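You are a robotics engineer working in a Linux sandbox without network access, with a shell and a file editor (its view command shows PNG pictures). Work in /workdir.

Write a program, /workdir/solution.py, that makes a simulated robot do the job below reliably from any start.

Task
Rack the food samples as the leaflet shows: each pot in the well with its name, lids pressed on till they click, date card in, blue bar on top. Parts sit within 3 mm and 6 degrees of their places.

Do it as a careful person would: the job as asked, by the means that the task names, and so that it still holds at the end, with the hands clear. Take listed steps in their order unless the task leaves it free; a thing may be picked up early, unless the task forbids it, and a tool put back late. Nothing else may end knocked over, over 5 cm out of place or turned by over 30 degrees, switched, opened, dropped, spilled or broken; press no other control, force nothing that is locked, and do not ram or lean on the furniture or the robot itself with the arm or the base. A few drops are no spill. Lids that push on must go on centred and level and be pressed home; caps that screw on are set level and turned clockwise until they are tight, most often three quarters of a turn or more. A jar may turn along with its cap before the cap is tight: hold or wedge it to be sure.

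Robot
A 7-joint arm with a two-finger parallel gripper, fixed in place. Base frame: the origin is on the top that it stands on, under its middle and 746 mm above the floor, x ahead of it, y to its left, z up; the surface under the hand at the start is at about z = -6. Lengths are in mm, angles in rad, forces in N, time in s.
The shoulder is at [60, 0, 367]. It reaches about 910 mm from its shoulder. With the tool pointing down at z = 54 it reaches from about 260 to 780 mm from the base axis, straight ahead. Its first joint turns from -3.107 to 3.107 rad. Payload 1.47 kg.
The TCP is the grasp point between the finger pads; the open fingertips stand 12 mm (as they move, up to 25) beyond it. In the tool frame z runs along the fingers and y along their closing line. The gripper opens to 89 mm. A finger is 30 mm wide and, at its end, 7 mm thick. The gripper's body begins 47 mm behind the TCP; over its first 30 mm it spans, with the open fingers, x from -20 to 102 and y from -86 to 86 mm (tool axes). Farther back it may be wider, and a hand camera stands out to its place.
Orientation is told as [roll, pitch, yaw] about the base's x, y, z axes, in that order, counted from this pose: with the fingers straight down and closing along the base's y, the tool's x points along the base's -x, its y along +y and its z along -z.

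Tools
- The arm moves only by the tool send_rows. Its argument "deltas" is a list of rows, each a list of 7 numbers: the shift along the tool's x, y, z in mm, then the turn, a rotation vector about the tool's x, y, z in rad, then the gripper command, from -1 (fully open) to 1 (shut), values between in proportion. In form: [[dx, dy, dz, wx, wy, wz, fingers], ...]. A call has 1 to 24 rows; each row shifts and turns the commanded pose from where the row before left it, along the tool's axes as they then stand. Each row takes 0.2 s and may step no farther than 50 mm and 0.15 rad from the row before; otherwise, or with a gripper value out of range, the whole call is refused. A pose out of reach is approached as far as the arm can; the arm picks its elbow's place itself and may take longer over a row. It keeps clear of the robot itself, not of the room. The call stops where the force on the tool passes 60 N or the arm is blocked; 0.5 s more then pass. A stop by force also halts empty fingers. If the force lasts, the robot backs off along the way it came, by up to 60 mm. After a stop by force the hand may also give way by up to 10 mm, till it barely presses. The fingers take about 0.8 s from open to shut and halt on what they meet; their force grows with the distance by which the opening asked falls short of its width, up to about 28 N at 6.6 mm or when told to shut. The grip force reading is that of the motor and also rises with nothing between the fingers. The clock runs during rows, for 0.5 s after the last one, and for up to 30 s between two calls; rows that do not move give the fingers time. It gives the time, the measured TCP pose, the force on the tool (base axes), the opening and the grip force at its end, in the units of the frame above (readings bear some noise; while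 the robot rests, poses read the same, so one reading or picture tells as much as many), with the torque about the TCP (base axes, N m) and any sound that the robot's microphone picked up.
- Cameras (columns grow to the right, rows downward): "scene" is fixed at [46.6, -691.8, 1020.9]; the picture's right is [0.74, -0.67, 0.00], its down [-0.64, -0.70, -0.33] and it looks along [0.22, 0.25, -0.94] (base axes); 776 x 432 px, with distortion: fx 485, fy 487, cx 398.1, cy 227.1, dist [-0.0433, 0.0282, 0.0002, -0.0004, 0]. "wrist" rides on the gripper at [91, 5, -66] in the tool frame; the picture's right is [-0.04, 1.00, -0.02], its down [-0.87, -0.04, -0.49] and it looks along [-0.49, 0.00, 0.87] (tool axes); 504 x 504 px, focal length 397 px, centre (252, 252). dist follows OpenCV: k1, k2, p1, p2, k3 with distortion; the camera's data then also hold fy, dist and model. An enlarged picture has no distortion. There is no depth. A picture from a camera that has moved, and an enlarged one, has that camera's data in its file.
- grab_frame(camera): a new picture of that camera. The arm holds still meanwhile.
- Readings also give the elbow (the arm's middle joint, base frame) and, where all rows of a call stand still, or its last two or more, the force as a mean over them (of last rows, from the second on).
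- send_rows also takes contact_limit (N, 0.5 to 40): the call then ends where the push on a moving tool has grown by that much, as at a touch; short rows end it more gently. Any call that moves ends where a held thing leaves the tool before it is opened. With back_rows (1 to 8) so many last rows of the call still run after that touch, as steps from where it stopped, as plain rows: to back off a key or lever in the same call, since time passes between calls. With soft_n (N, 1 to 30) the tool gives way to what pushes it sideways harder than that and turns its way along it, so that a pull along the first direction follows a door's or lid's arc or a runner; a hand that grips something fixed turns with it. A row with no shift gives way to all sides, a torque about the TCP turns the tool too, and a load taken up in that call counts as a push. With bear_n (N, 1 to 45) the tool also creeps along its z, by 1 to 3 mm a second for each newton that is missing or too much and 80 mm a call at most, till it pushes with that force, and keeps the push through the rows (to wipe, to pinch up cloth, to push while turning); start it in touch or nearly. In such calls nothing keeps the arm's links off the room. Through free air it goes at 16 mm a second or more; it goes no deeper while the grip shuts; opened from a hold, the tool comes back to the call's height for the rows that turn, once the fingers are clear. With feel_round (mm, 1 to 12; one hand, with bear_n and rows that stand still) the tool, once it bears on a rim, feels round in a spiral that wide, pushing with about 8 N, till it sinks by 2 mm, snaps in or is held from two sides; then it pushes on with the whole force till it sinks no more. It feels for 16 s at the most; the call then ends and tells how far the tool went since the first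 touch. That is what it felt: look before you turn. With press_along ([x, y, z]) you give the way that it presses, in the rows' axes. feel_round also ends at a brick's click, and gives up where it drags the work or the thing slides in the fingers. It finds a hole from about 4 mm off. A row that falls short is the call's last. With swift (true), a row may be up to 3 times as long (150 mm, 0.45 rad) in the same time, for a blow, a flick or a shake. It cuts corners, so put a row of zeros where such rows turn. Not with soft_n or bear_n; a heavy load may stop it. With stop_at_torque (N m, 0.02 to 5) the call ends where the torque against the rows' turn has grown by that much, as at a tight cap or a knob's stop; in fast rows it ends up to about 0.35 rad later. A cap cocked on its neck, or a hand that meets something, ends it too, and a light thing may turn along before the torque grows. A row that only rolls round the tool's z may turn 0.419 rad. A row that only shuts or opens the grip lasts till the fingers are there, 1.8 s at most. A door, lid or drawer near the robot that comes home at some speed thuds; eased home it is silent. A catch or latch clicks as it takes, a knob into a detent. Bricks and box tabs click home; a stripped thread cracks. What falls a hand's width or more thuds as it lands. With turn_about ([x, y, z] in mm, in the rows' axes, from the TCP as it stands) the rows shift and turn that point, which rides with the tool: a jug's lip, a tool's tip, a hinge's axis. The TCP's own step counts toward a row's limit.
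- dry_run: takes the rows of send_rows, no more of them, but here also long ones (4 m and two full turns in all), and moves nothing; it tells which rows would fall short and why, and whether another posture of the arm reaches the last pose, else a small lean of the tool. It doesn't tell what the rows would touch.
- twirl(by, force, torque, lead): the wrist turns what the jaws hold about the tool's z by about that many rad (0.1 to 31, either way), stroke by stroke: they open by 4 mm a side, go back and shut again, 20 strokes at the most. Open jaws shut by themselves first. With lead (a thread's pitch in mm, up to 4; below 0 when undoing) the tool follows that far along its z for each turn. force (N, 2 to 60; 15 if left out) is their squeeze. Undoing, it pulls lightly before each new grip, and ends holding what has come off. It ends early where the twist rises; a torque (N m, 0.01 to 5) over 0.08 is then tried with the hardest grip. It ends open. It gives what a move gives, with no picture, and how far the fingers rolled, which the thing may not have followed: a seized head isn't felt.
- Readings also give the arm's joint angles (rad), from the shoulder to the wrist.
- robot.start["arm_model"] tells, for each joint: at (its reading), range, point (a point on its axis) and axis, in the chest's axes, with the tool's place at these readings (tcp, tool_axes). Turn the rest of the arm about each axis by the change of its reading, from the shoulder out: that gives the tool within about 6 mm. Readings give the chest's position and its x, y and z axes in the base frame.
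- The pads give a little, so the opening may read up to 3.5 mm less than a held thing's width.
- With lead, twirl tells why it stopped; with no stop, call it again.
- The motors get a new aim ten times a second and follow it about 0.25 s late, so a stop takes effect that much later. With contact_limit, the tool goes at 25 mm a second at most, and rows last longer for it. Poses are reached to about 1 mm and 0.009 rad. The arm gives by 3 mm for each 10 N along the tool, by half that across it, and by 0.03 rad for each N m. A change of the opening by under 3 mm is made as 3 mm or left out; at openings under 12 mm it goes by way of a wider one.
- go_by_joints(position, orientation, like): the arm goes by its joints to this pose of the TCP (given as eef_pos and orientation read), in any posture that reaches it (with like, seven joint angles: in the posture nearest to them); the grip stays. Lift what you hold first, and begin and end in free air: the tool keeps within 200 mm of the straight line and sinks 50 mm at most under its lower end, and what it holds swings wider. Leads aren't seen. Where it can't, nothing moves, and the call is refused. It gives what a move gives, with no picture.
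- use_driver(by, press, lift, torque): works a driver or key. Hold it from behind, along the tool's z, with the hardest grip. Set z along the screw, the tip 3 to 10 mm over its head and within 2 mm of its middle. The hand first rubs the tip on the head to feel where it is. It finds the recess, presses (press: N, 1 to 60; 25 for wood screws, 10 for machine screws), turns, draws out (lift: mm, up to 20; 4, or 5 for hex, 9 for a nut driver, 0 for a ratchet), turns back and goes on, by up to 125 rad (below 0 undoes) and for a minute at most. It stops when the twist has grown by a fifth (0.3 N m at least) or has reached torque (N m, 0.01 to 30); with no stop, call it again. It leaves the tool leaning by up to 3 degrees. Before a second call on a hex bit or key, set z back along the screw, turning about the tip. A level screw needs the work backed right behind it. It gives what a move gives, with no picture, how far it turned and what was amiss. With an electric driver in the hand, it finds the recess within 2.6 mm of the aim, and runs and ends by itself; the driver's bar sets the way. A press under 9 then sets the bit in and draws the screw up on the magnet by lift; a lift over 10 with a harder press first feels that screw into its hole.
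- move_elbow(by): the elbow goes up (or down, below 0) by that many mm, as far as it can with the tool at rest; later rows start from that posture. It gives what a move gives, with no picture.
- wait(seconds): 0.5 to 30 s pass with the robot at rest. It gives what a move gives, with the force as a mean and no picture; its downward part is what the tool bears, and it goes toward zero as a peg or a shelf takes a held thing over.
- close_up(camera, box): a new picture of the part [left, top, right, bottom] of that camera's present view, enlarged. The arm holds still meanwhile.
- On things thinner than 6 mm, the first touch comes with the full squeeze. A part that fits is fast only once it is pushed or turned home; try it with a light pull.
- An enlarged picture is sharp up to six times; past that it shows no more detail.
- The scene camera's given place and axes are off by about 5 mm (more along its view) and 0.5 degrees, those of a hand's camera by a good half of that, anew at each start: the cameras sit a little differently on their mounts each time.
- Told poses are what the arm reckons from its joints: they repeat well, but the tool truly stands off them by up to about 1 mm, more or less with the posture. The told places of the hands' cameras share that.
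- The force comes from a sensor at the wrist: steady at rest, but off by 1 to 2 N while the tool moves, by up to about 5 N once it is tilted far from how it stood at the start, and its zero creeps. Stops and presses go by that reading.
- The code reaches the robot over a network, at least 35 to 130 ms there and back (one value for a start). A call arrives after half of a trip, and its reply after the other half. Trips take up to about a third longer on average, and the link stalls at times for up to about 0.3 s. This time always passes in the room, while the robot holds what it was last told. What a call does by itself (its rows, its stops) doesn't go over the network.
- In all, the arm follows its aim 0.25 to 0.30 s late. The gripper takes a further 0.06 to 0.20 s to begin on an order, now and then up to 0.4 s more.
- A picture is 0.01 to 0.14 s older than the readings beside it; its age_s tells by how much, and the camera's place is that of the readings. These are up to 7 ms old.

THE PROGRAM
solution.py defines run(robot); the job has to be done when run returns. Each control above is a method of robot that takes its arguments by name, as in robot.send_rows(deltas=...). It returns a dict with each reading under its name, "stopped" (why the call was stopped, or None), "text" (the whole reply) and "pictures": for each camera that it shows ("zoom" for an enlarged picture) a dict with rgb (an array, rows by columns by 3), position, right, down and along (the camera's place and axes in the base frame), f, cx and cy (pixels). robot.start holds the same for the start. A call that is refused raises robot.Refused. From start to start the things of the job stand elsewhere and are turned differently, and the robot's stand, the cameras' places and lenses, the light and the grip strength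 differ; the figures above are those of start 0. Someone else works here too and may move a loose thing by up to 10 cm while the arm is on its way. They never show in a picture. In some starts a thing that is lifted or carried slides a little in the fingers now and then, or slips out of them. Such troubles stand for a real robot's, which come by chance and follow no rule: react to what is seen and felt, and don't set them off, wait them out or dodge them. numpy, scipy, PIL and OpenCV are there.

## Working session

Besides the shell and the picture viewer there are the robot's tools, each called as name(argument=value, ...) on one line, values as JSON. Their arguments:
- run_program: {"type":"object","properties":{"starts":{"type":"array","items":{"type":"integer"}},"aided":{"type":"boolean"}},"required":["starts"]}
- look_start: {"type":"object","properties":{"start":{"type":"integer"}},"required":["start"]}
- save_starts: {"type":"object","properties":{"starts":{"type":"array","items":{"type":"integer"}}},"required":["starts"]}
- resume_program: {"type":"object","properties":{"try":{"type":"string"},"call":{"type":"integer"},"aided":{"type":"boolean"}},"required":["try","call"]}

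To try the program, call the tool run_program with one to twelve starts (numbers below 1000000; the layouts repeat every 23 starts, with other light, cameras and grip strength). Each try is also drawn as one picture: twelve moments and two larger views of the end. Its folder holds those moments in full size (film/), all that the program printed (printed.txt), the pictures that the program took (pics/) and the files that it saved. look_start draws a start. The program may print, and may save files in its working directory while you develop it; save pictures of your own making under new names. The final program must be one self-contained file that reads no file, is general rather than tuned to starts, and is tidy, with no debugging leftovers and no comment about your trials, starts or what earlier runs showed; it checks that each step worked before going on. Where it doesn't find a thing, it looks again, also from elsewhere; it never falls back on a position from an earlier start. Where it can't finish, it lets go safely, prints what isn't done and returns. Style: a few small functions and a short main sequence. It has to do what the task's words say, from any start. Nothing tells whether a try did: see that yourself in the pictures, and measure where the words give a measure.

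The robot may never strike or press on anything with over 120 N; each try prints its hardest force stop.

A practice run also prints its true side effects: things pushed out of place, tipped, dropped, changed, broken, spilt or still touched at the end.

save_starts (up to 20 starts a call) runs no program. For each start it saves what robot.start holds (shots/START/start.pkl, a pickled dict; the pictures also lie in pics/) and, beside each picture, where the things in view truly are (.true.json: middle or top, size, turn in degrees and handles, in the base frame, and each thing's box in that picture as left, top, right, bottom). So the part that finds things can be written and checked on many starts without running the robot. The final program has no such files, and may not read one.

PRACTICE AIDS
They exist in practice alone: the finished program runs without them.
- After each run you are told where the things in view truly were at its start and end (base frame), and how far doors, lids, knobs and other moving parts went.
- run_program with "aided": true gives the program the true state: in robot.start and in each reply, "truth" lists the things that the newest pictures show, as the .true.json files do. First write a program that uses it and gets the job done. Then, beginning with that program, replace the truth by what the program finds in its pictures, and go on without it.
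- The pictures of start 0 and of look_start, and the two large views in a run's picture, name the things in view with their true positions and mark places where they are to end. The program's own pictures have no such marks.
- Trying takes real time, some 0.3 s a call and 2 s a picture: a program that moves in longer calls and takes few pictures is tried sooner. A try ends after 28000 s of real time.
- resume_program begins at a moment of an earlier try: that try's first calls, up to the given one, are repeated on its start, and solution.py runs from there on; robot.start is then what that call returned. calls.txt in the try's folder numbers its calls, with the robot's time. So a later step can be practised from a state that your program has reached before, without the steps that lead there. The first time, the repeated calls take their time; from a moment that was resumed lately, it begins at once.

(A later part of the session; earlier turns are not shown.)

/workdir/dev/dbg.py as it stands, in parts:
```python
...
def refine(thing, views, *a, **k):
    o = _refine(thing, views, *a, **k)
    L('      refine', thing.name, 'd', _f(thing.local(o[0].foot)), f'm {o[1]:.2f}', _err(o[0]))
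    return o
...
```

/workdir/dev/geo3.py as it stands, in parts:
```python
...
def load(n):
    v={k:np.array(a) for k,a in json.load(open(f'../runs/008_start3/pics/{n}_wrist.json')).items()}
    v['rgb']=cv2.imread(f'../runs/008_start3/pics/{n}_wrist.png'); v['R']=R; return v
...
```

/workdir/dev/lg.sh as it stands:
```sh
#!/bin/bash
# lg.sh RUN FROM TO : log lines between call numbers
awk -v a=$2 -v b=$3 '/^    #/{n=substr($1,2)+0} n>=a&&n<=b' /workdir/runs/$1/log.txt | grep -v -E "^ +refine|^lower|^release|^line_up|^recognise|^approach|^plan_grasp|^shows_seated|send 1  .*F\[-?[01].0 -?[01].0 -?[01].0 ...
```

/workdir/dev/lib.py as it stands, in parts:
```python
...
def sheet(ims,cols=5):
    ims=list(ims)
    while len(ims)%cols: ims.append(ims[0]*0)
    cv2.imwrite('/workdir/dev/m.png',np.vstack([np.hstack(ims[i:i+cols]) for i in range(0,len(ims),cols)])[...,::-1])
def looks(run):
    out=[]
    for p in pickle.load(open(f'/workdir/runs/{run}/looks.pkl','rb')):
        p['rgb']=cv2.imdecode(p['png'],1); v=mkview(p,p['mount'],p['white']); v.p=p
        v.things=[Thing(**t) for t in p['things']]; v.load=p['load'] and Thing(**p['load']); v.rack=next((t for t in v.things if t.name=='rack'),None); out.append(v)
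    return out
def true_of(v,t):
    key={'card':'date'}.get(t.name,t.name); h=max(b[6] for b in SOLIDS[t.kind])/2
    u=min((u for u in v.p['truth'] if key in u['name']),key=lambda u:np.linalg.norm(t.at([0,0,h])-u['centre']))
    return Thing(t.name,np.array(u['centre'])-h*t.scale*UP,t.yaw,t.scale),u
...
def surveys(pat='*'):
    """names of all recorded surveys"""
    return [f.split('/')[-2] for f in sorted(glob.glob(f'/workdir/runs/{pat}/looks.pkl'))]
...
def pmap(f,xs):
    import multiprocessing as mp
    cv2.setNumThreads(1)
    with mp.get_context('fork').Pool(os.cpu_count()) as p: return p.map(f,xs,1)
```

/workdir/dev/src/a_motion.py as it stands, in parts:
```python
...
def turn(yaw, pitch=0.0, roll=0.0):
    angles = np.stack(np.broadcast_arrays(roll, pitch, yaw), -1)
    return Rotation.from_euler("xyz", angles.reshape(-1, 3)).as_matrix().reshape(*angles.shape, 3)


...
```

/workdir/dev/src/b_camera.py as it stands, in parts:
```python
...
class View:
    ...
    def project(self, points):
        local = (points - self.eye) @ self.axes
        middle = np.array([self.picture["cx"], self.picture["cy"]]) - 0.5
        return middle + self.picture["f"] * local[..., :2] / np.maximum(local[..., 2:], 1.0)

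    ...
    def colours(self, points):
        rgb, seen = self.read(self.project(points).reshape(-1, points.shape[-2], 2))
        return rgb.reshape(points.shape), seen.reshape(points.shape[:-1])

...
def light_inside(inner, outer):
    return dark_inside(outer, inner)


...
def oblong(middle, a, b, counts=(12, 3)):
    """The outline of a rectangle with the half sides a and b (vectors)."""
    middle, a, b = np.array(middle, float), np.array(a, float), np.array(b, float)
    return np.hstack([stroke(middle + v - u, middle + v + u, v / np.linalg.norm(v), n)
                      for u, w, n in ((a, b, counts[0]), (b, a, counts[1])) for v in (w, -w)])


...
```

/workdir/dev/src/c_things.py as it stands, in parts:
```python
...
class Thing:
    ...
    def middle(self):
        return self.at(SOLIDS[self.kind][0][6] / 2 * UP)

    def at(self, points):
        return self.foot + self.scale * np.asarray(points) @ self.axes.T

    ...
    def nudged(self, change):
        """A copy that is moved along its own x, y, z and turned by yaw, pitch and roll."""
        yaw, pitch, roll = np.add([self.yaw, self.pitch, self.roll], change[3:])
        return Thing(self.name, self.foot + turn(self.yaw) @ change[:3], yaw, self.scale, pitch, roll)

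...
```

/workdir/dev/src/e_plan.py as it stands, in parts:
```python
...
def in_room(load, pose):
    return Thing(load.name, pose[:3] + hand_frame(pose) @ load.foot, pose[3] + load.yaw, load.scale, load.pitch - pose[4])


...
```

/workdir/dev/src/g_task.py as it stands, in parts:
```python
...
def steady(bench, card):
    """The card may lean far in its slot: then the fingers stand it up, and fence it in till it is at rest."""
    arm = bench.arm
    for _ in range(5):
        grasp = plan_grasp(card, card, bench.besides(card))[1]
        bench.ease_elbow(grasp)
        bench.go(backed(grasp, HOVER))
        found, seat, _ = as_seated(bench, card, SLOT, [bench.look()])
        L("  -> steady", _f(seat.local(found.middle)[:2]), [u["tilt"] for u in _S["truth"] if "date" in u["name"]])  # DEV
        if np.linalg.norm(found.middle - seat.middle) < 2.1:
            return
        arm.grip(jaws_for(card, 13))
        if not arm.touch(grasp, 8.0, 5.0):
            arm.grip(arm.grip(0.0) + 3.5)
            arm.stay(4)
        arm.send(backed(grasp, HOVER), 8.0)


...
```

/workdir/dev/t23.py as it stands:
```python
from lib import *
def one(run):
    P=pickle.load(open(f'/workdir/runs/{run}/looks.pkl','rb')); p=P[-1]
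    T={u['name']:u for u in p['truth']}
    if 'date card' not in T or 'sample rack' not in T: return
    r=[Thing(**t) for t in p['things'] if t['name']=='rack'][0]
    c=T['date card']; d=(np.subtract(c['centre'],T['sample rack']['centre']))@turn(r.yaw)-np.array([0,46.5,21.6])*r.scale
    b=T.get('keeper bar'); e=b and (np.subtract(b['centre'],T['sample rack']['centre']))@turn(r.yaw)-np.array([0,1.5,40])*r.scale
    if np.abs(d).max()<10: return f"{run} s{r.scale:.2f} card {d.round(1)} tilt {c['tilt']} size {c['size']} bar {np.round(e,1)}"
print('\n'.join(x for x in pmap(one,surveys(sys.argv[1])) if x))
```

run_program(starts=[90,91,92,93,94,95,96,97,98,99], aided=true)

```text
start 90: the program ran to its end; ended at 684 s after 416 calls; force stops 0; side effects: none; picture: runs/034_start90/film.png
truly, at the start (base frame, mm): sample rack middle [141.0, -383.0, 41.0], turned -95.0 degrees; stew sample pot middle [305.0, -363.0, 25.0], turned 144.0 degrees; rice sample pot middle [-32.0, -338.0, 25.0], turned -26.0 degrees; peas sample pot middle [257.0, -64.0, 25.0], turned -39.0 degrees; custard sample pot middle [306.0, -244.0, 25.0], turned 88.0 degrees; date card middle [282.0, -516.0, 55.0], turned -116.0 degrees; keeper bar middle [38.0, -354.0, 13.0], turned -92.0 degrees; pot lid middle [-90.0, -530.0, 5.0], turned 101.0 degrees; pot lid middle [154.0, -624.0, 5.0], turned 57.0 degrees; pot lid middle [-47.0, -687.0, 5.0], turned 87.0 degrees; pot lid middle [126.0, -709.0, 5.0], turned -144.0 degrees; pot lid middle [52.0, -596.0, 5.0], turned -63.0 degrees; card stand middle [284.0, -517.0, 10.0], turned -116.0 degrees
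truly, at the end (base frame, mm): sample rack middle [141.0, -383.0, 41.0], turned -95.0 degrees; stew sample pot middle [153.0, -273.0, 36.0], turned 56.0 degrees; rice sample pot middle [148.0, -328.0, 36.0], turned 29.0 degrees; peas sample pot middle [143.0, -382.0, 36.0], turned -149.0 degrees; beetroot sample pot middle [139.0, -437.0, 36.0], turned -14.0 degrees; custard sample pot middle [134.0, -492.0, 36.0], turned 52.0 degrees; date card middle [183.0, -387.0, 61.0], turned 85.0 degrees; keeper bar middle [143.0, -384.0, 80.0], turned -95.0 degrees; pot lid middle [134.0, -492.0, 59.0], turned 110.0 degrees; pot lid middle [153.0, -273.0, 59.0], turned 37.0 degrees; pot lid middle [139.0, -437.0, 59.0], turned 97.0 degrees; pot lid middle [143.0, -382.0, 59.0], turned -150.0 degrees; pot lid middle [148.0, -328.0, 59.0], turned -68.0 degrees; card stand middle [305.0, -428.0, 10.0], turned 161.0 degrees

start 91: the program ran to its end; ended at 767 s after 462 calls; force stops 0; side effects: none; picture: runs/034_start91/film.png
truly, at the start (base frame, mm): sample rack middle [558.0, -162.0, 38.0], turned -180.0 degrees; stew sample pot middle [828.0, 4.0, 20.0], turned -167.0 degrees; rice sample pot middle [609.0, -269.0, 20.0], turned 152.0 degrees; peas sample pot middle [721.0, 76.0, 20.0], turned -11.0 degrees; beetroot sample pot middle [830.0, -143.0, 20.0], turned -114.0 degrees; custard sample pot middle [848.0, -306.0, 20.0], turned 135.0 degrees; date card middle [443.0, -298.0, 53.0], turned -170.0 degrees; keeper bar middle [493.0, -24.0, 7.0], turned -164.0 degrees; pot lid middle [413.0, 56.0, -2.0], turned -111.0 degrees; pot lid middle [276.0, 52.0, -2.0], turned -32.0 degrees; pot lid middle [266.0, -142.0, -2.0], turned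 6.0 degrees; pot lid middle [196.0, -147.0, -2.0], turned 166.0 degrees; card stand middle [443.0, -296.0, 3.0], turned -170.0 degrees; leaflet middle [557.0, -422.0, 132.0], turned -169.0 degrees
truly, at the end (base frame, mm): sample rack middle [558.0, -162.0, 38.0], turned -180.0 degrees; date card middle [557.0, -212.0, 61.0], turned -180.0 degrees; keeper bar middle [558.0, -164.0, 81.0], turned -180.0 degrees; pot lid middle [618.0, -163.0, 57.0], turned -126.0 degrees; pot lid middle [680.0, -163.0, 57.0], turned 40.0 degrees; pot lid middle [496.0, -165.0, 57.0], turned -32.0 degrees; pot lid middle [436.0, -164.0, 57.0], turned 66.0 degrees; pot lid middle [558.0, -163.0, 57.0], turned -179.0 degrees; leaflet middle [557.0, -422.0, 132.0], turned -169.0 degrees; card stand middle [405.0, -305.0, 3.0], turned -178.0 degrees

start 92: the program ran to its end; ended at 677 s after 402 calls; force stops 0; side effects: none; picture: runs/034_start92/film.png
truly, at the start (base frame, mm): sample rack middle [253.0, -333.0, 40.0], turned -79.0 degrees; stew sample pot middle [359.0, -131.0, 23.0], turned 37.0 degrees; rice sample pot middle [192.0, -103.0, 23.0], turned -99.0 degrees; peas sample pot middle [352.0, -231.0, 23.0], turned -46.0 degrees; beetroot sample pot middle [26.0, -331.0, 23.0], turned -102.0 degrees; custard sample pot middle [426.0, 1.0, 23.0], turned 34.0 degrees; date card middle [412.0, -461.0, 55.0], turned -103.0 degrees; keeper bar middle [115.0, -350.0, 10.0], turned -77.0 degrees; pot lid middle [46.0, -435.0, 1.0], turned -53.0 degrees; pot lid middle [331.0, -614.0, 1.0], turned -14.0 degrees; pot lid middle [126.0, -572.0, 1.0], turned -23.0 degrees; pot lid middle [434.0, -730.0, 1.0], turned -56.0 degrees; pot lid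 middle [111.0, -724.0, 1.0], turned 114.0 degrees; card stand middle [409.0, -460.0, 6.0], turned -103.0 degrees; leaflet middle [560.0, -321.0, 131.0], turned -86.0 degrees
truly, at the end (base frame, mm): sample rack middle [253.0, -333.0, 40.0], turned -79.0 degrees; stew sample pot middle [233.0, -215.0, 34.0], turned -11.0 degrees; rice sample pot middle [243.0, -273.0, 34.0], turned -154.0 degrees; peas sample pot middle [256.0, -334.0, 34.0], turned -80.0 degrees; beetroot sample pot middle [266.0, -392.0, 34.0], turned -92.0 degrees; custard sample pot middle [276.0, -450.0, 34.0], turned -46.0 degrees; date card middle [301.0, -325.0, 62.0], turned -79.0 degrees; keeper bar middle [255.0, -334.0, 82.0], turned -79.0 degrees; pot lid middle [243.0, -273.0, 59.0], turned -27.0 degrees; pot lid middle [266.0, -392.0, 59.0], turned -33.0 degrees; pot lid middle [256.0, -334.0, 59.0], turned -10.0 degrees; pot lid middle [276.0, -450.0, 59.0], turned 0.0 degrees; pot lid middle [233.0, -215.0, 59.0], turned -28.0 degrees; leaflet middle [560.0, -321.0, 131.0], turned -86.0 degrees; card stand middle [409.0, -460.0, 6.0], turned -103.0 degrees

start 93: the program ran to its end; ended at 685 s after 434 calls; force stops 0; side effects: none; picture: runs/034_start93/film.png
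truly, at the start (base frame, mm): sample rack middle [294.0, 355.0, 36.0], turned 6.0 degrees; stew sample pot middle [236.0, 512.0, 19.0], turned 119.0 degrees; rice sample pot middle [-163.0, 350.0, 19.0], turned 47.0 degrees; peas sample pot middle [66.0, 283.0, 19.0], turned -46.0 degrees; beetroot sample pot middle [310.0, 115.0, 19.0], turned 87.0 degrees; custard sample pot middle [-25.0, 351.0, 19.0], turned 128.0 degrees; date card middle [343.0, 503.0, 51.0], turned 32.0 degrees; keeper bar middle [266.0, 237.0, 7.0], turned -2.0 degrees; pot lid middle [405.0, 115.0, -2.0], turned -101.0 degrees; pot lid middle [508.0, 412.0, -2.0], turned 46.0 degrees; pot lid middle [570.0, 283.0, -2.0], turned -96.0 degrees; pot lid middle [539.0, 515.0, -2.0], turned 88.0 degrees; pot lid middle [662.0, 390.0, -2.0], turned -147.0 degrees; leaflet middle [140.0, 641.0, 125.0], turned 11.0 degrees; card stand middle [342.0, 505.0, 3.0], turned 32.0 degrees
truly, at the end (base frame, mm): sample rack middle [294.0, 355.0, 36.0], turned 6.0 degrees; stew sample pot middle [177.0, 345.0, 31.0], turned -40.0 degrees; rice sample pot middle [236.0, 350.0, 31.0], turned -99.0 degrees; beetroot sample pot middle [351.0, 363.0, 31.0], turned 63.0 degrees; date card middle [288.0, 401.0, 58.0], turned 7.0 degrees; keeper bar middle [294.0, 358.0, 77.0], turned 6.0 degrees; pot lid middle [177.0, 345.0, 55.0], turned -110.0 degrees; pot lid middle [351.0, 363.0, 55.0], turned 37.0 degrees; pot lid middle [236.0, 350.0, 55.0], turned -120.0 degrees; pot lid middle [409.0, 369.0, 55.0], turned 49.0 degrees; pot lid middle [293.0, 356.0, 55.0], turned -171.0 degrees; card stand middle [342.0, 505.0, 3.0], turned 32.0 degrees; leaflet middle [140.0, 641.0, 125.0], turned 11.0 degrees

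start 94: the program ran to its end; ended at 798 s after 480 calls; force stops 0; side effects: none; picture: runs/034_start94/film.png
truly, at the start (base frame, mm): sample rack middle [202.0, -401.0, 40.0], turned -92.0 degrees; stew sample pot middle [75.0, -154.0, 23.0], turned -6.0 degrees; rice sample pot middle [345.0, -162.0, 23.0], turned 45.0 degrees; peas sample pot middle [315.0, -300.0, 23.0], turned -69.0 degrees; beetroot sample pot middle [108.0, -248.0, 23.0], turned -74.0 degrees; custard sample pot middle [201.0, -103.0, 23.0], turned -81.0 degrees; date card middle [321.0, -550.0, 55.0], turned -94.0 degrees; keeper bar middle [11.0, -497.0, 10.0], turned -106.0 degrees; pot lid middle [280.0, -643.0, 1.0], turned -123.0 degrees; pot lid middle [147.0, -764.0, 1.0], turned 53.0 degrees; pot lid middle [54.0, -625.0, 1.0], turned 96.0 degrees; pot lid middle [346.0, -720.0, 1.0], turned -61.0 degrees; pot lid middle [343.0, -391.0, 1.0], turned 61.0 degrees
truly, at the end (base frame, mm): sample rack middle [202.0, -401.0, 40.0], turned -92.0 degrees; stew sample pot middle [209.0, -281.0, 34.0], turned -53.0 degrees; rice sample pot middle [207.0, -342.0, 34.0], turned 12.0 degrees; peas sample pot middle [204.0, -400.0, 34.0], turned -116.0 degrees; beetroot sample pot middle [202.0, -460.0, 34.0], turned -87.0 degrees; custard sample pot middle [201.0, -520.0, 34.0], turned 44.0 degrees; date card middle [249.0, -407.0, 65.0], turned -92.0 degrees; keeper bar middle [11.0, -497.0, 10.0], turned -106.0 degrees; pot lid middle [201.0, -520.0, 59.0], turned -128.0 degrees; pot lid middle [209.0, -281.0, 59.0], turned 0.0 degrees; pot lid middle [207.0, -342.0, 59.0], turned 49.0 degrees; pot lid middle [202.0, -460.0, 59.0], turned 57.0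 degrees; pot lid middle [204.0, -400.0, 59.0], turned 149.0 degrees
Stopped: the card was not found. Not done: date card, bar.

start 95: the program ran to its end; ended at 406 s after 222 calls; force stops 0; side effects: none; picture: runs/034_start95/film.png
truly, at the start (base frame, mm): sample rack middle [456.0, -108.0, 39.0], turned -46.0 degrees; stew sample pot middle [447.0, 88.0, 22.0], turned -95.0 degrees; rice sample pot middle [260.0, 178.0, 22.0], turned 22.0 degrees; peas sample pot middle [223.0, -158.0, 22.0], turned 110.0 degrees; beetroot sample pot middle [329.0, 150.0, 22.0], turned 142.0 degrees; custard sample pot middle [236.0, -22.0, 22.0], turned -62.0 degrees; date card middle [621.0, -94.0, 53.0], turned -40.0 degrees; keeper bar middle [396.0, -187.0, 9.0], turned -45.0 degrees; pot lid middle [311.0, -211.0, 0.0], turned 97.0 degrees; pot lid middle [341.0, -335.0, 0.0], turned 78.0 degrees; pot lid middle [515.0, -366.0, 0.0], turned -150.0 degrees; pot lid middle [681.0, -372.0, 0.0], turned 87.0 degrees; pot lid middle [604.0, -424.0, 0.0], turned -155.0 degrees
truly, at the end (base frame, mm): sample rack middle [456.0, -108.0, 39.0], turned -46.0 degrees; stew sample pot middle [375.0, -20.0, 33.0], turned -125.0 degrees; rice sample pot middle [417.0, -64.0, 33.0], turned -114.0 degrees; peas sample pot middle [457.0, -106.0, 33.0], turned 114.0 degrees; beetroot sample pot middle [499.0, -150.0, 33.0], turned 65.0 degrees; custard sample pot middle [377.0, -124.0, 22.0], turned -91.0 degrees; date card middle [621.0, -94.0, 53.0], turned -40.0 degrees; keeper bar middle [396.0, -187.0, 9.0], turned -45.0 degrees; pot lid middle [311.0, -211.0, 0.0], turned 97.0 degrees; pot lid middle [341.0, -335.0, 0.0], turned 78.0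 degrees; pot lid middle [515.0, -366.0, 0.0], turned -150.0 degrees; pot lid middle [681.0, -372.0, 0.0], turned 87.0 degrees; pot lid middle [604.0, -424.0, 0.0], turned -155.0 degrees; card stand middle [623.0, -92.0, 5.0], turned -40.0 degrees; leaflet middle [647.0, 106.0, 129.0], turned -46.0 degrees
Stopped: the custard was not found. Not done: pots, lids, date card, bar.

start 96: the program ran to its end; ended at 604 s after 373 calls; force stops 0; side effects: none; picture: runs/034_start96/film.png
truly, at the start (base frame, mm): sample rack middle [327.0, -359.0, 43.0], turned -87.0 degrees; stew sample pot middle [229.0, -58.0, 27.0], turned -132.0 degrees; rice sample pot middle [150.0, -342.0, 27.0], turned -62.0 degrees; peas sample pot middle [401.0, -66.0, 27.0], turned 85.0 degrees; beetroot sample pot middle [475.0, -236.0, 27.0], turned 18.0 degrees; custard sample pot middle [532.0, -45.0, 27.0], turned 148.0 degrees; date card middle [470.0, -372.0, 58.0], turned -81.0 degrees; keeper bar middle [90.0, -404.0, 14.0], turned -93.0 degrees; pot lid middle [452.0, -505.0, 6.0], turned 72.0 degrees; pot lid middle [390.0, -692.0, 6.0], turned -29.0 degrees; pot lid middle [216.0, -705.0, 6.0], turned 169.0 degrees; pot lid middle [207.0, -631.0, 6.0], turned -100.0 degrees; pot lid middle [432.0, -572.0, 6.0], turned -106.0 degrees; leaflet middle [621.0, -324.0, 131.0], turned -90.0 degrees; card stand middle [473.0, -372.0, 11.0], turned -81.0 degrees
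truly, at the end (base frame, mm): sample rack middle [327.0, -359.0, 43.0], turned -87.0 degrees; stew sample pot middle [323.0, -243.0, 38.0], turned 64.0 degrees; rice sample pot middle [326.0, -300.0, 38.0], turned -74.0 degrees; peas sample pot middle [328.0, -358.0, 38.0], turned 13.0 degrees; beetroot sample pot middle [331.0, -416.0, 38.0], turned 65.0 degrees; custard sample pot middle [333.0, -473.0, 38.0], turned 0.0 degrees; date card middle [372.0, -356.0, 65.0], turned -87.0 degrees; keeper bar middle [330.0, -360.0, 84.0], turned -87.0 degrees; pot lid middle [326.0, -300.0, 62.0], turned 75.0 degrees; pot lid middle [333.0, -473.0, 62.0], turned -86.0 degrees; pot lid middle [328.0, -358.0, 62.0], turned 157.0 degrees; pot lid middle [323.0, -243.0, 62.0], turned -112.0 degrees; pot lid middle [331.0, -416.0, 62.0], turned -133.0 degrees; card stand middle [473.0, -372.0, 11.0], turned -81.0 degrees; leaflet middle [621.0, -324.0, 131.0], turned -90.0 degrees

start 97: the program ran to its end; ended at 656 s after 403 calls; force stops 0; side effects: none; picture: runs/034_start97/film.png
truly, at the start (base frame, mm): sample rack middle [401.0, 309.0, 45.0], turned 0.0 degrees; stew sample pot middle [77.0, 441.0, 28.0], turned 107.0 degrees; rice sample pot middle [262.0, 126.0, 28.0], turned -66.0 degrees; peas sample pot middle [7.0, 400.0, 28.0], turned -22.0 degrees; beetroot sample pot middle [156.0, 400.0, 28.0], turned 92.0 degrees; custard sample pot middle [69.0, 256.0, 28.0], turned -39.0 degrees; date card middle [467.0, 441.0, 61.0], turned 4.0 degrees; keeper bar middle [419.0, 207.0, 14.0], turned 2.0 degrees; pot lid middle [656.0, 277.0, 5.0], turned 21.0 degrees; pot lid middle [793.0, 384.0, 5.0], turned 36.0 degrees;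 pot lid middle [660.0, 412.0, 5.0], turned -68.0 degrees; pot lid middle [395.0, 58.0, 5.0], turned -109.0 degrees; pot lid middle [673.0, 71.0, 5.0], turned -150.0 degrees; card stand middle [468.0, 438.0, 10.0], turned 4.0 degrees; leaflet middle [332.0, 612.0, 141.0], turned 4.0 degrees
truly, at the end (base frame, mm): sample rack middle [401.0, 309.0, 45.0], turned 0.0 degrees; stew sample pot middle [275.0, 311.0, 40.0], turned 92.0 degrees; rice sample pot middle [339.0, 310.0, 40.0], turned -97.0 degrees; peas sample pot middle [400.0, 310.0, 40.0], turned -126.0 degrees; beetroot sample pot middle [463.0, 311.0, 40.0], turned 14.0 degrees; custard sample pot middle [525.0, 311.0, 40.0], turned -130.0 degrees; date card middle [401.0, 360.0, 69.0], turned 0.0 degrees; keeper bar middle [401.0, 311.0, 90.0], turned 0.0 degrees; pot lid middle [339.0, 310.0, 65.0], turned -9.0 degrees; pot lid middle [400.0, 310.0, 65.0], turned 36.0 degrees; pot lid middle [275.0, 311.0, 65.0], turned -98.0 degrees; pot lid middle [525.0, 311.0, 65.0], turned -124.0 degrees; pot lid middle [463.0, 311.0, 65.0], turned -150.0 degrees; card stand middle [468.0, 438.0, 10.0], turned 4.0 degrees; leaflet middle [332.0, 612.0, 141.0], turned 4.0 degrees

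start 98: the program ran to its end; ended at 608 s after 379 calls; force stops 2, the hardest at 74 N; side effects: none; picture: runs/034_start98/film.png
truly, at the start (base frame, mm): sample rack middle [238.0, -252.0, 44.0], turned -96.0 degrees; stew sample pot middle [426.0, -89.0, 28.0], turned 170.0 degrees; rice sample pot middle [478.0, -8.0, 28.0], turned 13.0 degrees; peas sample pot middle [424.0, 87.0, 28.0], turned -63.0 degrees; beetroot sample pot middle [179.0, 42.0, 28.0], turned -109.0 degrees; custard sample pot middle [291.0, 267.0, 28.0], turned -128.0 degrees; date card middle [346.0, -331.0, 59.0], turned -84.0 degrees; keeper bar middle [131.0, -201.0, 15.0], turned -104.0 degrees; pot lid middle [81.0, -449.0, 6.0], turned -81.0 degrees; pot lid middle [151.0, -478.0, 6.0], turned 0.0 degrees; pot lid middle [-9.0, -569.0, 6.0], turned -121.0 degrees; pot lid middle [51.0, -266.0, 6.0], turned 68.0 degrees; pot lid middle [340.0, -465.0, 6.0], turned 144.0 degrees; card stand middle [343.0, -331.0, 12.0], turned -84.0 degrees
truly, at the end (base frame, mm): sample rack middle [238.0, -252.0, 44.0], turned -96.0 degrees; stew sample pot middle [254.0, -137.0, 39.0], turned 43.0 degrees; rice sample pot middle [247.0, -195.0, 39.0], turned -110.0 degrees; peas sample pot middle [238.0, -251.0, 39.0], turned -173.0 degrees; beetroot sample pot middle [233.0, -309.0, 39.0], turned 140.0 degrees; custard sample pot middle [226.0, -370.0, 39.0], turned 90.0 degrees; date card middle [286.0, -258.0, 66.0], turned -96.0 degrees; keeper bar middle [239.0, -253.0, 86.0], turned -96.0 degrees; pot lid middle [254.0, -137.0, 63.0], turned -133.0 degrees; pot lid middle [238.0, -251.0, 63.0], turned -21.0 degrees; pot lid middle [233.0, -309.0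, 63.0], turned -128.0 degrees; pot lid middle [226.0, -370.0, 63.0], turned -19.0 degrees; pot lid middle [247.0, -195.0, 63.0], turned -146.0 degrees; card stand middle [343.0, -331.0, 12.0], turned -84.0 degrees; leaflet middle [544.0, -320.0, 134.0], turned -105.0 degrees

start 99: the program ran to its end; ended at 622 s after 393 calls; force stops 0; side effects: none; picture: runs/034_start99/film.png
truly, at the start (base frame, mm): sample rack middle [419.0, 34.0, 39.0], turned -33.0 degrees; stew sample pot middle [519.0, 120.0, 24.0], turned -141.0 degrees; rice sample pot middle [298.0, -169.0, 24.0], turned 15.0 degrees; peas sample pot middle [254.0, 366.0, 24.0], turned 156.0 degrees; beetroot sample pot middle [394.0, 310.0, 24.0], turned 80.0 degrees; custard sample pot middle [442.0, 198.0, 24.0], turned -75.0 degrees; date card middle [637.0, -42.0, 53.0], turned -39.0 degrees; keeper bar middle [364.0, -66.0, 13.0], turned -39.0 degrees; pot lid middle [542.0, -207.0, 4.0], turned -55.0 degrees; pot lid middle [413.0, -226.0, 4.0], turned 55.0 degrees; pot lid middle [500.0, -275.0, 4.0], turned 60.0 degrees; pot lid middle [651.0, -127.0, 4.0], turned -98.0 degrees; pot lid middle [629.0, -258.0, 4.0], turned -101.0 degrees; leaflet middle [704.0, 190.0, 121.0], turned -38.0 degrees
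truly, at the end (base frame, mm): sample rack middle [419.0, 34.0, 39.0], turned -33.0 degrees; stew sample pot middle [330.0, 94.0, 34.0], turned 169.0 degrees; rice sample pot middle [374.0, 65.0, 34.0], turned 11.0 degrees; peas sample pot middle [419.0, 35.0, 34.0], turned 63.0 degrees; beetroot sample pot middle [463.0, 6.0, 34.0], turned 1.0 degrees; custard sample pot middle [508.0, -24.0, 34.0], turned -109.0 degrees; date card middle [462.0, 132.0, 3.0], turned -28.0 degrees; keeper bar middle [364.0, -66.0, 13.0], turned -39.0 degrees; pot lid middle [419.0, 35.0, 56.0], turned -58.0 degrees; pot lid middle [330.0, 94.0, 56.0], turned 50.0 degrees; pot lid middle [374.0, 65.0, 56.0], turned 12.0 degrees; pot lid middle [508.0, -24.0, 56.0], turned -73.0 degrees; pot lid middle [463.0, 6.0, 56.0], turned -110.0 degrees
Stopped: the card was not found. Not done: date card, bar.
```

```bash
cd /workdir/dev; python3 brief.py '034_*' | cut -c60-420; grep -h -c "> steady" ../runs/034_*/log.txt | tr '\n' ' '; for r in ../runs/034_*; do grep -h "> steady" $r/log.txt | sed 's/  -> steady//' | tr '\n' ' '; echo; done; python3 t23.py '034_*' | cut -c1-55; grep -n -B3 -A3 "60 N" ../runs/034_start98/log.txt | cut -c1-230
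```

```text
95 bar:d0.8,m0.82 | #49 take the stew is not between the fingers | search stew | re | re | re | lid 7.9
95 bar:d0.2,m0.73 | re | stew -4.8 | stew -2.8 | #101 take the peas is not between the fingers | search peas | re | re | #200 approach the hand did not arrive (out of reach) | search lid | re | re
94 bar:d1.1,m0.80 | re | #82 insert the hand did not arrive (stopped in row 6: the held thing left the t | search rice | re
3 bar:d1.3,m0.79 | re | re | re | re | lid 9.4 | #225 approach the hand did not arrive (out of reach) | search lid
.86 | re | re | #136 set_down the hand did not arrive (stopped in row 8: the held thing left the | search custard | re | cust 5.2 | re | #233 insert the hand did not arrive (stopped in row 1: the held thing left the t | search lid | re | card 11.5 | card 27.2 | search card | #478 search the card was not found
between the fingers | search rice | re | re | re | #168 set_down the hand did not arrive (stopped in row 8: the held thing left the | search custard | #220 search the custard was not found
93 bar:d0.7,m0.82 | re | re
9 bar:d1.0,m0.76 | re | re | re
.88 bar:d0.1,m0.95 | #68 take the rice is not between the fingers | search rice | re | #196 press FORCE 65 | #224 press FORCE 74 | lid 3.4
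4 | lid -3.0 | lid 7.3 | lid 8.1 | card 20.0 | card -7.7 | card 5.9 | card -5.6 | card 31.3 | card -4.0 | search card | #387 search the card was not found
1 2 2 4 0 0 1 4 2 0  [0.7 -1.8] [3] 
 [0.3 2.6] [3]  [-0.1 0.8] [0] 
 [-0.0 2.7] [4]  [0.5 -0.0] [0] 
 [-0.7 -2.0] [3]  [3.5 0.4] [0]  [2.8 -0.4] [0]  [-0.9 -1.2] [2] 


 [-0.3 -1.4] [2] 
 [0.7 2.6] [3]  [0.8 -3.0] [5]  [1.7 -1.6] [2]  [0.6 0.9] [0] 
 [0.9 -2.5] [4]  [1.0 1.8] [1] 

034_start90 s0.96 card [ 0.3 -2.3 -0.7] tilt 5 size [53
034_start91 s1.07 card [ 1.1  0.5 -0. ] tilt 0 size [60
034_start92 s1.04 card [ 1.1  0.5 -0.4] tilt 0 size [58
034_start93 s1.01 card [-1.1 -0.7  0.1] tilt 2 size [56
034_start94 s1.04 card [ 4.4 -1.2  2.5] tilt 6 size [58
034_start96 s1.00 card [-0.6 -1.3  0.4] tilt 2 size [56
034_start97 s1.08 card [0.3 0.9 0.7] tilt 0 size [60.0,
034_start98 s1.01 card [0.5 1.2 0.1] tilt 1 size [57.0,
```

```bash
cd /workdir/dev && for r in 94 99; do n=$(grep -A3 "^bring card" ../runs/034_start$r/log.txt | grep -o "#[0-9]*" | head -1 | tr -d '#'); ./lg.sh 034_start$r $((n+3)) $((n+46)) | grep -v -E "^is_home|go_b|send 1 " | sed -E 's/ q\[[^]]*\]//' | cut -c1-125 | head -48; echo; done
```

```text
look 66 #413
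-> err[-1.6 0.3 -0.7] tilt 0/-3.4 true 0 dyaw 0.7
-> err[-1.5 -2.2 -1] tilt 0/0 true 3 dyaw 0.7
take card card
#415 send 13 cl8 t698 [318.4 -548.4 100.5] [0 0 1.52] F[0 0 0] w24.8/0  
#417 send 8  t702 [318.9 -548.7 161.3] [0 0 1.52] F[0 0 0] w3.1/26  
insert
#418 send 11  t705 [251.9 -401.7 173.6] [0 0 1.54] F[0 0 0] w3.1/25  
moved date card [321, -550, 55] [252, -402, 116] tilt 1
look 67 #420
-> load card [-1.9 1 -103.5] err[-2.1 1 11.4] tilt 0/0 true 1 dyaw 0
#422 send 24 cl4 t712 [250.2 -403.8 119.3] [0 0 1.54] F[0 1 1] w3.1/26  TOUCH 24
-> above 11.5
moved date card [252, -402, 116] [250, -404, 62] tilt 1
look 68 #424
-> home False 11.5
#425 send 3  t714 [250.7 -403 141.9] [0 0 1.54] F[0 1 0] w3.1/26  
moved date card [250, -404, 62] [251, -404, 84] tilt 1
look 69 #427
-> load card [3 1.3 -103.5] err[2.1 1 11.6] tilt 0/0 true 1 dyaw 0
#429 send 17 cl4 t718 [250.2 -400.1 135] [0 0.01 1.53] F[0 -2 0] w3.1/26  TOUCH 5
-> above 27.2
moved date card [251, -404, 84] [250, -401, 78] tilt 1
look 70 #431
-> home True 27.7
#433 send 5  t722 [249.7 -397.8 205] [0 0 1.53] F[0 1 0] w14.9/0  
moved date card [250, -401, 78] [249, -407, 65] tilt 6
look 71 #436
-> seated card [6.3 0.8] 0.9 
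search rack
#437 send 7  t726 [280.3 -459.4 345.3] [0 0 2.02] F[0 0 0] w14.9/0  
look 72 #440
-> err[-1 1 -1] tilt 0/0 true 0 dyaw 0
-> seated card [5.7 4.2] 0.86 
search card
look 73 #443
-> False
-> False
look 74 #446
look 75 #449
look 76 #452
look 77 #455

look 49 #299
-> err[0.5 0.3 -1.5] tilt 0/3 true 0 dyaw -1.3
-> err[0 2.8 -1.7] tilt 0/0 true 3 dyaw -1.3
take card card
#301 send 13 cl8 t478 [639.1 -40 95.7] [0 0 2.43] F[0 0 0] w24.9/0  
#303 send 8  t482 [638.6 -39.7 156.3] [0 0 2.43] F[0 0 0] w2.9/26  
insert
#304 send 14  t485 [442.7 70.6 164.1] [0 0 2.56] F[0 0 0] w2.9/26  
moved date card [637, -42, 53] [440, 72, 95] tilt 2
look 50 #306
-> load card [3.2 -1.3 -95.4] err[6.5 -0.9 25.1] tilt 0.1/0 true 2 dyaw 0.4
#308 send 24 cl4 t492 [443.6 73.5 122] [-0.01 0 2.55] F[0 1 3] w2.9/25  TOUCH 21
-> above 20
moved date card [440, 72, 95] [449, 86, 68] tilt 55
look 51 #310
-> home False 19.9
#311 send 2  t494 [442.4 72.8 133] [0 0 2.55] F[0 1 3] w2.9/26  
moved date card [449, 86, 68] [447, 84, 73] tilt 44
look 52 #313
-> load card [0.5 0.3 -95.4] err[3 -11.4 15.9] tilt -0.2/0 true 44 dyaw 0.2
#315 send 16 cl4 t499 [442.4 69.2 94.3] [0 0 2.55] F[0 1 4] w2.9/26  
-> above -7.7
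-> home False -7.7
#316 send 4  t501 [440.3 68.6 131.5] [0 0 2.55] F[0 0 0] w2.9/26  
moved date card [447, 84, 73] [438, 70, 83] tilt 1
look 53 #318
-> load card [-0.7 0.2 -95.4] err[2.4 0.3 4.6] tilt -0.2/0 true 1 dyaw 0.2
#320 send 16 cl4 t506 [443.9 68.9 107.9] [0 0 2.56] F[0 0 0] w2.9/26  TOUCH 13
-> above 5.9
moved date card [438, 70, 83] [442, 70, 59] tilt 0
look 54 #322
-> home False 5.9
#323 send 3  t508 [443.7 68.6 133.2] [0 0 2.56] F[0 0 0] w2.9/25  
moved date card [442, 70, 59] [442, 70, 84] tilt 0
look 55 #325
-> load card [-0.4 -0.4 -95.4] err[2.1 -0.5 5] tilt -0.2/0 true 0 dyaw -0.3
#327 send 16 cl4 t513 [443.2 71.4 96.4] [0 0 2.56] F[0 1 3] w2.9/26  
-> above -5.6
-> home False -5.6
#328 send 4  t515 [443 71.2 133.6] [0 0 2.56] F[0 0 0] w2.9/25  
moved date card [442, 70, 84] [441, 73, 84] tilt 0
look 56 #330
-> load card [-0.1 -0.9 -95.4] err[3.1 -1 5.9] tilt -0.1/0 true 0 dyaw -0.3
#332 send 16 cl4 t518 [444 71.3 133.3] [0 0 2.56] F[0 0 1] w2.9/26  TOUCH 3
-> above 31.3
look 57 #334
-> home False 31.3
moved date card [442, 73, 82] [441, 73, 90] tilt 1
```

```bash
cd /workdir/dev && cat > t21.py <<'E'
from lib import *
ims=[]
for run,ii in (('029_start80',[51]),('034_start94',[67,68]),('034_start99',[50,53,51])):
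    V=looks(run)
    for i in ii:
        v=V[i]; t=in_room(v.load,v.p['pose']); tr,u=true_of(v,t)
        im=cv2.resize(np.clip(v.rgb*1.15,0,255).astype(np.uint8),None,fx=2,fy=2,interpolation=cv2.INTER_CUBIC)
        for p in v.project(tr.at([[28,0,0],[28,0,110],[-28,0,110],[-28,0,0]])): cv2.line(im,(int(p[0]*2+25),int(p[1]*2)),(int(p[0]*2+45),int(p[1]*2)),(0,255,255),1)
        c=int(v.project(tr.at([28,0,80]))[0]*2); ims.append(im[160:,c-125:c+125])
sheet(ims,6)
E
python3 t21.py
```

```text
(no output)
```

View /workdir/dev/m.png

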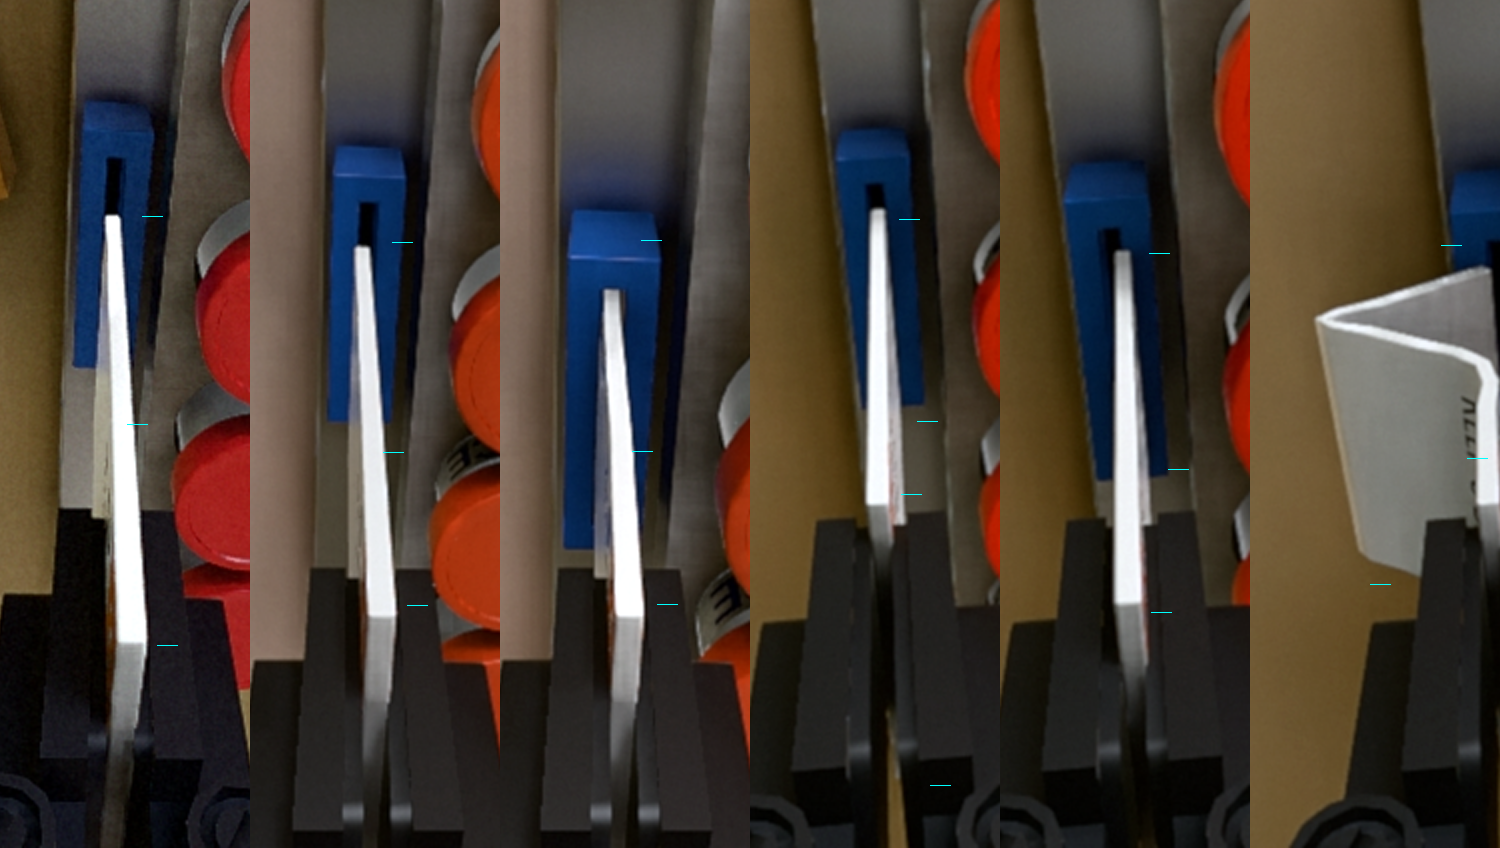

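```bash
cd /workdir/dev
cat > t26.py <<'E'
from lib import *
EDGE=oblong([28,0,55],[0,0,55],[0,1.5,0],(12,8))
def outlines(t,v): return [(EDGE,light_inside)]
import lib; lib.outlines=outlines
def one(run):
    out=[]; first=None
    for i,v in enumerate(looks(run)):
        if v.load and v.load.kind=='card' and v.p['tag']=='line_up':
            first=first or v.load
            t=in_room(first,v.p['pose']); tr,u=true_of(v,t); v.clear[:]=1
            fs=[refine(t.nudged([0,0,z,0,0,0]),[v],eval(sys.argv[2]),(4,2,1)) for z in range(0,-33,-4)]
            f,m=max(fs,key=lambda p:p[1])
            R=turn(v.p['pose'][3]); rk=[x for x in v.p['truth'] if 'rack' in x['name']][0]
            bias=v.rack.at([0,-1.5,44.4])-rk['centre']
            out.append((run,i,(t.middle-u['centre']-bias)@R,(f.middle-u['centre']-bias)@R,m,np.degrees([f.pitch,f.roll]),u['tilt']))
    return out
R=sum(pmap(one,sum([surveys(p) for p in sys.argv[1].split(',')],[])),[])
E0=np.array([r[2] for r in R]);E=np.array([r[3] for r in R]);M=np.array([r[4] for r in R])
ok=np.abs(E0[:,2])<2.5
print(len(R),'before',E0[ok].mean(0),E0[ok].std(0),'after',E[ok].mean(0),E[ok].std(0),'m',np.percentile(M[ok],[0,5,50]))
for r,o in zip(R,ok):
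    if np.abs(r[3]).max()>2 or not o: print(r[0],r[1],r[2].round(1),r[3].round(1),round(r[4],2),r[5].round(1),r[6])
E
python3 t26.py '02[3569]_*,034*' '(1.5,1,10,0,0.02,0.02)' | head -30
```

```text
53 before [ 0.03 -0.08  0.03] [0.63 0.61 0.5 ] after [ 1.32 -0.21  2.69] [1.43 0.64 2.32] m [0.7  0.82 0.93]
023_start0 55 [-0.1  0.1  0.4] [ 2.3 -0.1  5.1] 0.88 [1.4 0. ] 0
023_start12 57 [-1.4  0.3 -0.3] [1.2 0.2 3.2] 1.0 [ 1.  -0.8] 1
023_start3 56 [-1.2 -0.4 -0.1] [1.5 1.4 4.7] 1.0 [ 1.2 -0.8] 1
025_start12 50 [ 0.4 -0.3  1. ] [ 0.9 -0.6  3.3] 1.0 [ 0.9 -0.9] 1
025_start13 58 [-0.4  1.1  0.5] [0.6 0.6 2.4] 0.98 [0.  0.3] 0
025_start14 55 [ 0.5 -0.9  0.2] [ 2.  -1.1  4.2] 1.0 [0.7 0.1] 0
026_start19 60 [ 0.9 -0.2 -0.2] [ 3.5 -0.2  5.7] 0.98 [ 1.5 -0.1] 0
026_start27 56 [-0.6  0.1 -0. ] [ 1.  -0.5  2.5] 0.7 [ 0.5 -0.9] 1
026_start33 63 [ 0.9 -0.3  0.2] [ 3.3 -0.3  4.1] 1.0 [1.3 0.3] 0
026_start41 59 [0.7 1.2 0.7] [4.2 0.9 7.7] 0.98 [ 2.1 -0.5] 1
026_start67 74 [-0.1 -0.9  0.3] [ 1.5 -0.4  2.5] 1.0 [0.9 0.4] 1
026_start72 56 [-0.  -0.2 -0.2] [ 3.6 -0.6  5.9] 0.82 [ 1.9 -0.2] 0
029_start41 58 [-0.3  0.1 -0.3] [1.8 0.3 3.2] 1.0 [1.  0.5] 1
029_start72 52 [ 0.  -1.   0.5] [ 2.5 -1.8  4.2] 0.82 [ 1.  -0.7] 1
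029_start84 68 [-1.1 -0.1 -1. ] [4.2 0.1 9.9] 0.82 [2.  0.6] 1
029_start86 53 [ 1.  -0.4 -0. ] [ 2.2 -0.3  2.7] 0.85 [1.  0.1] 0
029_start87 52 [-0.2  0.7  0. ] [1.7 0.4 3.5] 0.92 [1.1 0.5] 0
029_start88 54 [0.3 0.3 0.2] [3.2 0.2 5.8] 1.0 [ 1.4 -0.2] 0
029_start89 66 [ 0.2 -0.5 -0.4] [ 3.7 -0.6  5.4] 0.98 [ 1.6 -0.4] 1
034_start90 63 [-0.1 -1.1 -0.2] [ 1.1 -0.8  2.1] 0.98 [0.5 0.5] 1
034_start91 67 [-0.   0.2  1.5] [1.4 0.2 3.1] 0.8 [ 0.6 -0.4] 1
034_start92 61 [ 0.1 -1.3  0.1] [ 2.6 -1.   4.2] 1.0 [1.  0.3] 0
034_start93 56 [ 0.  -0.2  0.6] [ 1.3 -1.   2.2] 0.9 [ 0.5 -0.5] 1
034_start94 67 [ 0.6 -1.5 12.3] [ 1.7 -0.7  4.1] 1.0 [0.5 0.5] 1
034_start94 68 [ 0.8 -0.9 11.9] [1.5 0.1 6.5] 0.9 [2.3 0.7] 1
034_start94 69 [ 0.3 -1.4 12.5] [ 1.4 -0.9  4.8] 1.0 [1.  0.6] 1
034_start99 50 [ 2.9  0.4 26.3] [ 4.1 -0.4  8. ] 0.95 [-0.7 -0.3] 2
034_start99 51 [  2.1 -14.1  11. ] [  1.8 -15.   21.3] 0.55 [-0.1  0.8] 55
034_start99 52 [  2.2 -11.6  17.1] [  1.2 -12.    7.8] 0.68 [2.5 0.4] 44
```

```bash
cd /workdir/dev && cat > t21.py <<'E'
from lib import *
ims=[]
for run,i in (('023_start0',55),('026_start19',60),('026_start41',59),('026_start72',56),('029_start84',68),('029_start88',54),('026_start27',56),('025_start14',55),('034_start92',61),('029_start86',53)):
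    v=looks(run)[i]; t=in_room(v.load,v.p['pose'])
    im=cv2.resize(np.clip(v.rgb,0,255).astype(np.uint8),None,fx=2,fy=2,interpolation=cv2.INTER_CUBIC)
    for p in v.project(t.at([[28,0,0],[28,0,110]])): cv2.line(im,(int(p[0]*2+25),int(p[1]*2)),(int(p[0]*2+45),int(p[1]*2)),(0,255,255),1)
    c=int(v.project(t.at([28,0,80]))[0]*2); ims.append(im[300:,c-70:c+70])
sheet(ims,10)
E
python3 t21.py
```

```text
(no output)
```

View /workdir/dev/m.png

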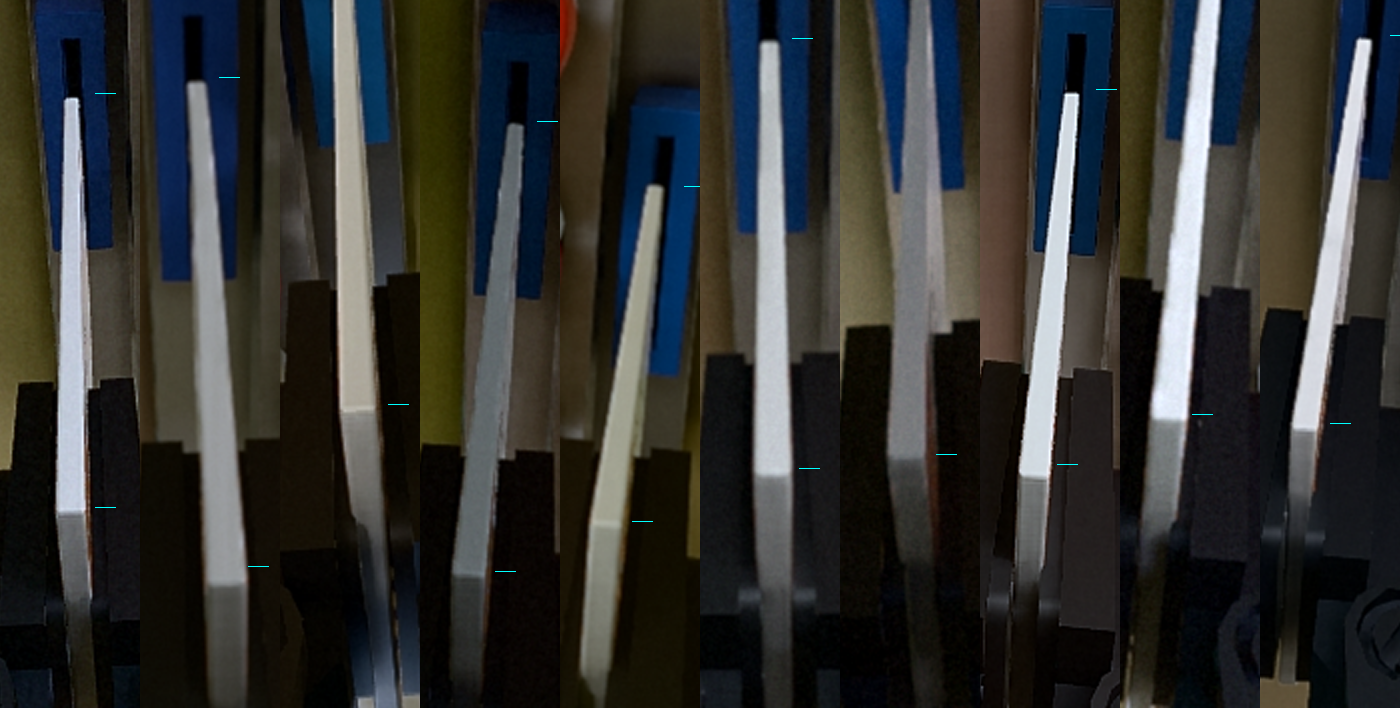

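```bash
cd /workdir/dev && python3 t26.py '02[3569]_*,034*' '(2,1,10,0,0,0.02)' | head -30
```

```text
53 before [ 0.03 -0.08  0.03] [0.63 0.61 0.5 ] after [ 0.01 -0.16  0.51] [0.7  0.64 0.96] m [0.68 0.8  0.93]
023_start2 60 [0.7 0.2 0.5] [-2.9  0.3 -3.8] 0.88 [ 0.  -0.6] 1
034_start94 67 [ 0.6 -1.5 12.3] [ 0.6 -0.8  2.3] 1.0 [0.  0.6] 1
034_start94 68 [ 0.8 -0.9 11.9] [-3.4 -0.2 -1.7] 0.9 [0.1 0.8] 1
034_start94 69 [ 0.3 -1.4 12.5] [-0.9 -1.1  1. ] 1.0 [0.  0.6] 1
034_start99 50 [ 2.9  0.4 26.3] [ 6.1 -0.6 12.2] 0.95 [ 0.1 -0.2] 2
034_start99 51 [  2.1 -14.1  11. ] [  1.9 -15.   21.7] 0.52 [-0.1  0.9] 55
034_start99 52 [  2.2 -11.6  17.1] [ -1.1 -11.8   7. ] 0.7 [-0.2  0.3] 44
034_start99 53 [2.7 0.2 5.8] [-0.2  0.3 -0.2] 0.98 [-0.2  0.3] 1
034_start99 54 [2.8 0.4 6. ] [ 0.7 -0.2  0.8] 0.88 [-0.3 -0.2] 0
034_start99 55 [2.9 0.1 6.2] [ 0.7 -0.3  1.1] 0.98 [-0.2  0.2] 0
034_start99 56 [3.4 0.2 7.1] [ 0.6 -0.5 -0.4] 1.0 [-0.1  0. ] 0
034_start99 57 [3.2 0.  8.4] [ 0.1 -0.1 -0.1] 0.92 [-0.2  0.3] 1
034_start99 58 [ 3.2 -0.   7.7] [ 0.4 -0.2 -0.4] 0.88 [-0.1  0.3] 1
```

```bash
cd /workdir/dev && cat > t27.py <<'E'
from lib import *
EDGE=oblong([28,0,55],[0,0,55],[0,1.5,0],(12,8))
def outlines(t,v): return [(EDGE,light_inside)]
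import lib; lib.outlines=outlines
def one(run):
    out=[]; first=None
    for i,v in enumerate(looks(run)):
        if v.load and v.load.kind=='card' and v.p['tag']=='line_up':
            first=first or v.load
            t=in_room(first,v.p['pose']); tr,u=true_of(v,t); v.clear[:]=1
            c=refine(t,[v],(0,1,0,0,0,0.02),(3,2,1))[0]
            slides=np.arange(38,-10,-.25)
            light=v.colours(c.at([[[28,y,110-s] for s in slides] for y in np.linspace(-.8,.8,5)]))[0].mean(0)
            drop=ndimage.gaussian_filter1d(light_inside(light[:-8],light[8:]),2)
            pk=[k for k in range(1,len(drop)-1) if drop[k]>.7 and drop[k]>=max(drop[max(k-6,0):k+7])]
            out.append(f"{run[:3]+run[9:]} {i} true {t.middle[2]-u['centre'][2]:.0f}: "+' '.join(f"{slides[k+4]:.0f}:{drop[k]:.1f}" for k in pk))
    return out
print('\n'.join(sum(pmap(one,sum([surveys(p) for p in sys.argv[1].split(',')],[])),[])))
E
python3 t27.py '02[3569]_*,034*' | cut -c1-70 | paste - - | column -t -s $'\t'
```

```text
bash: column: command not found
```

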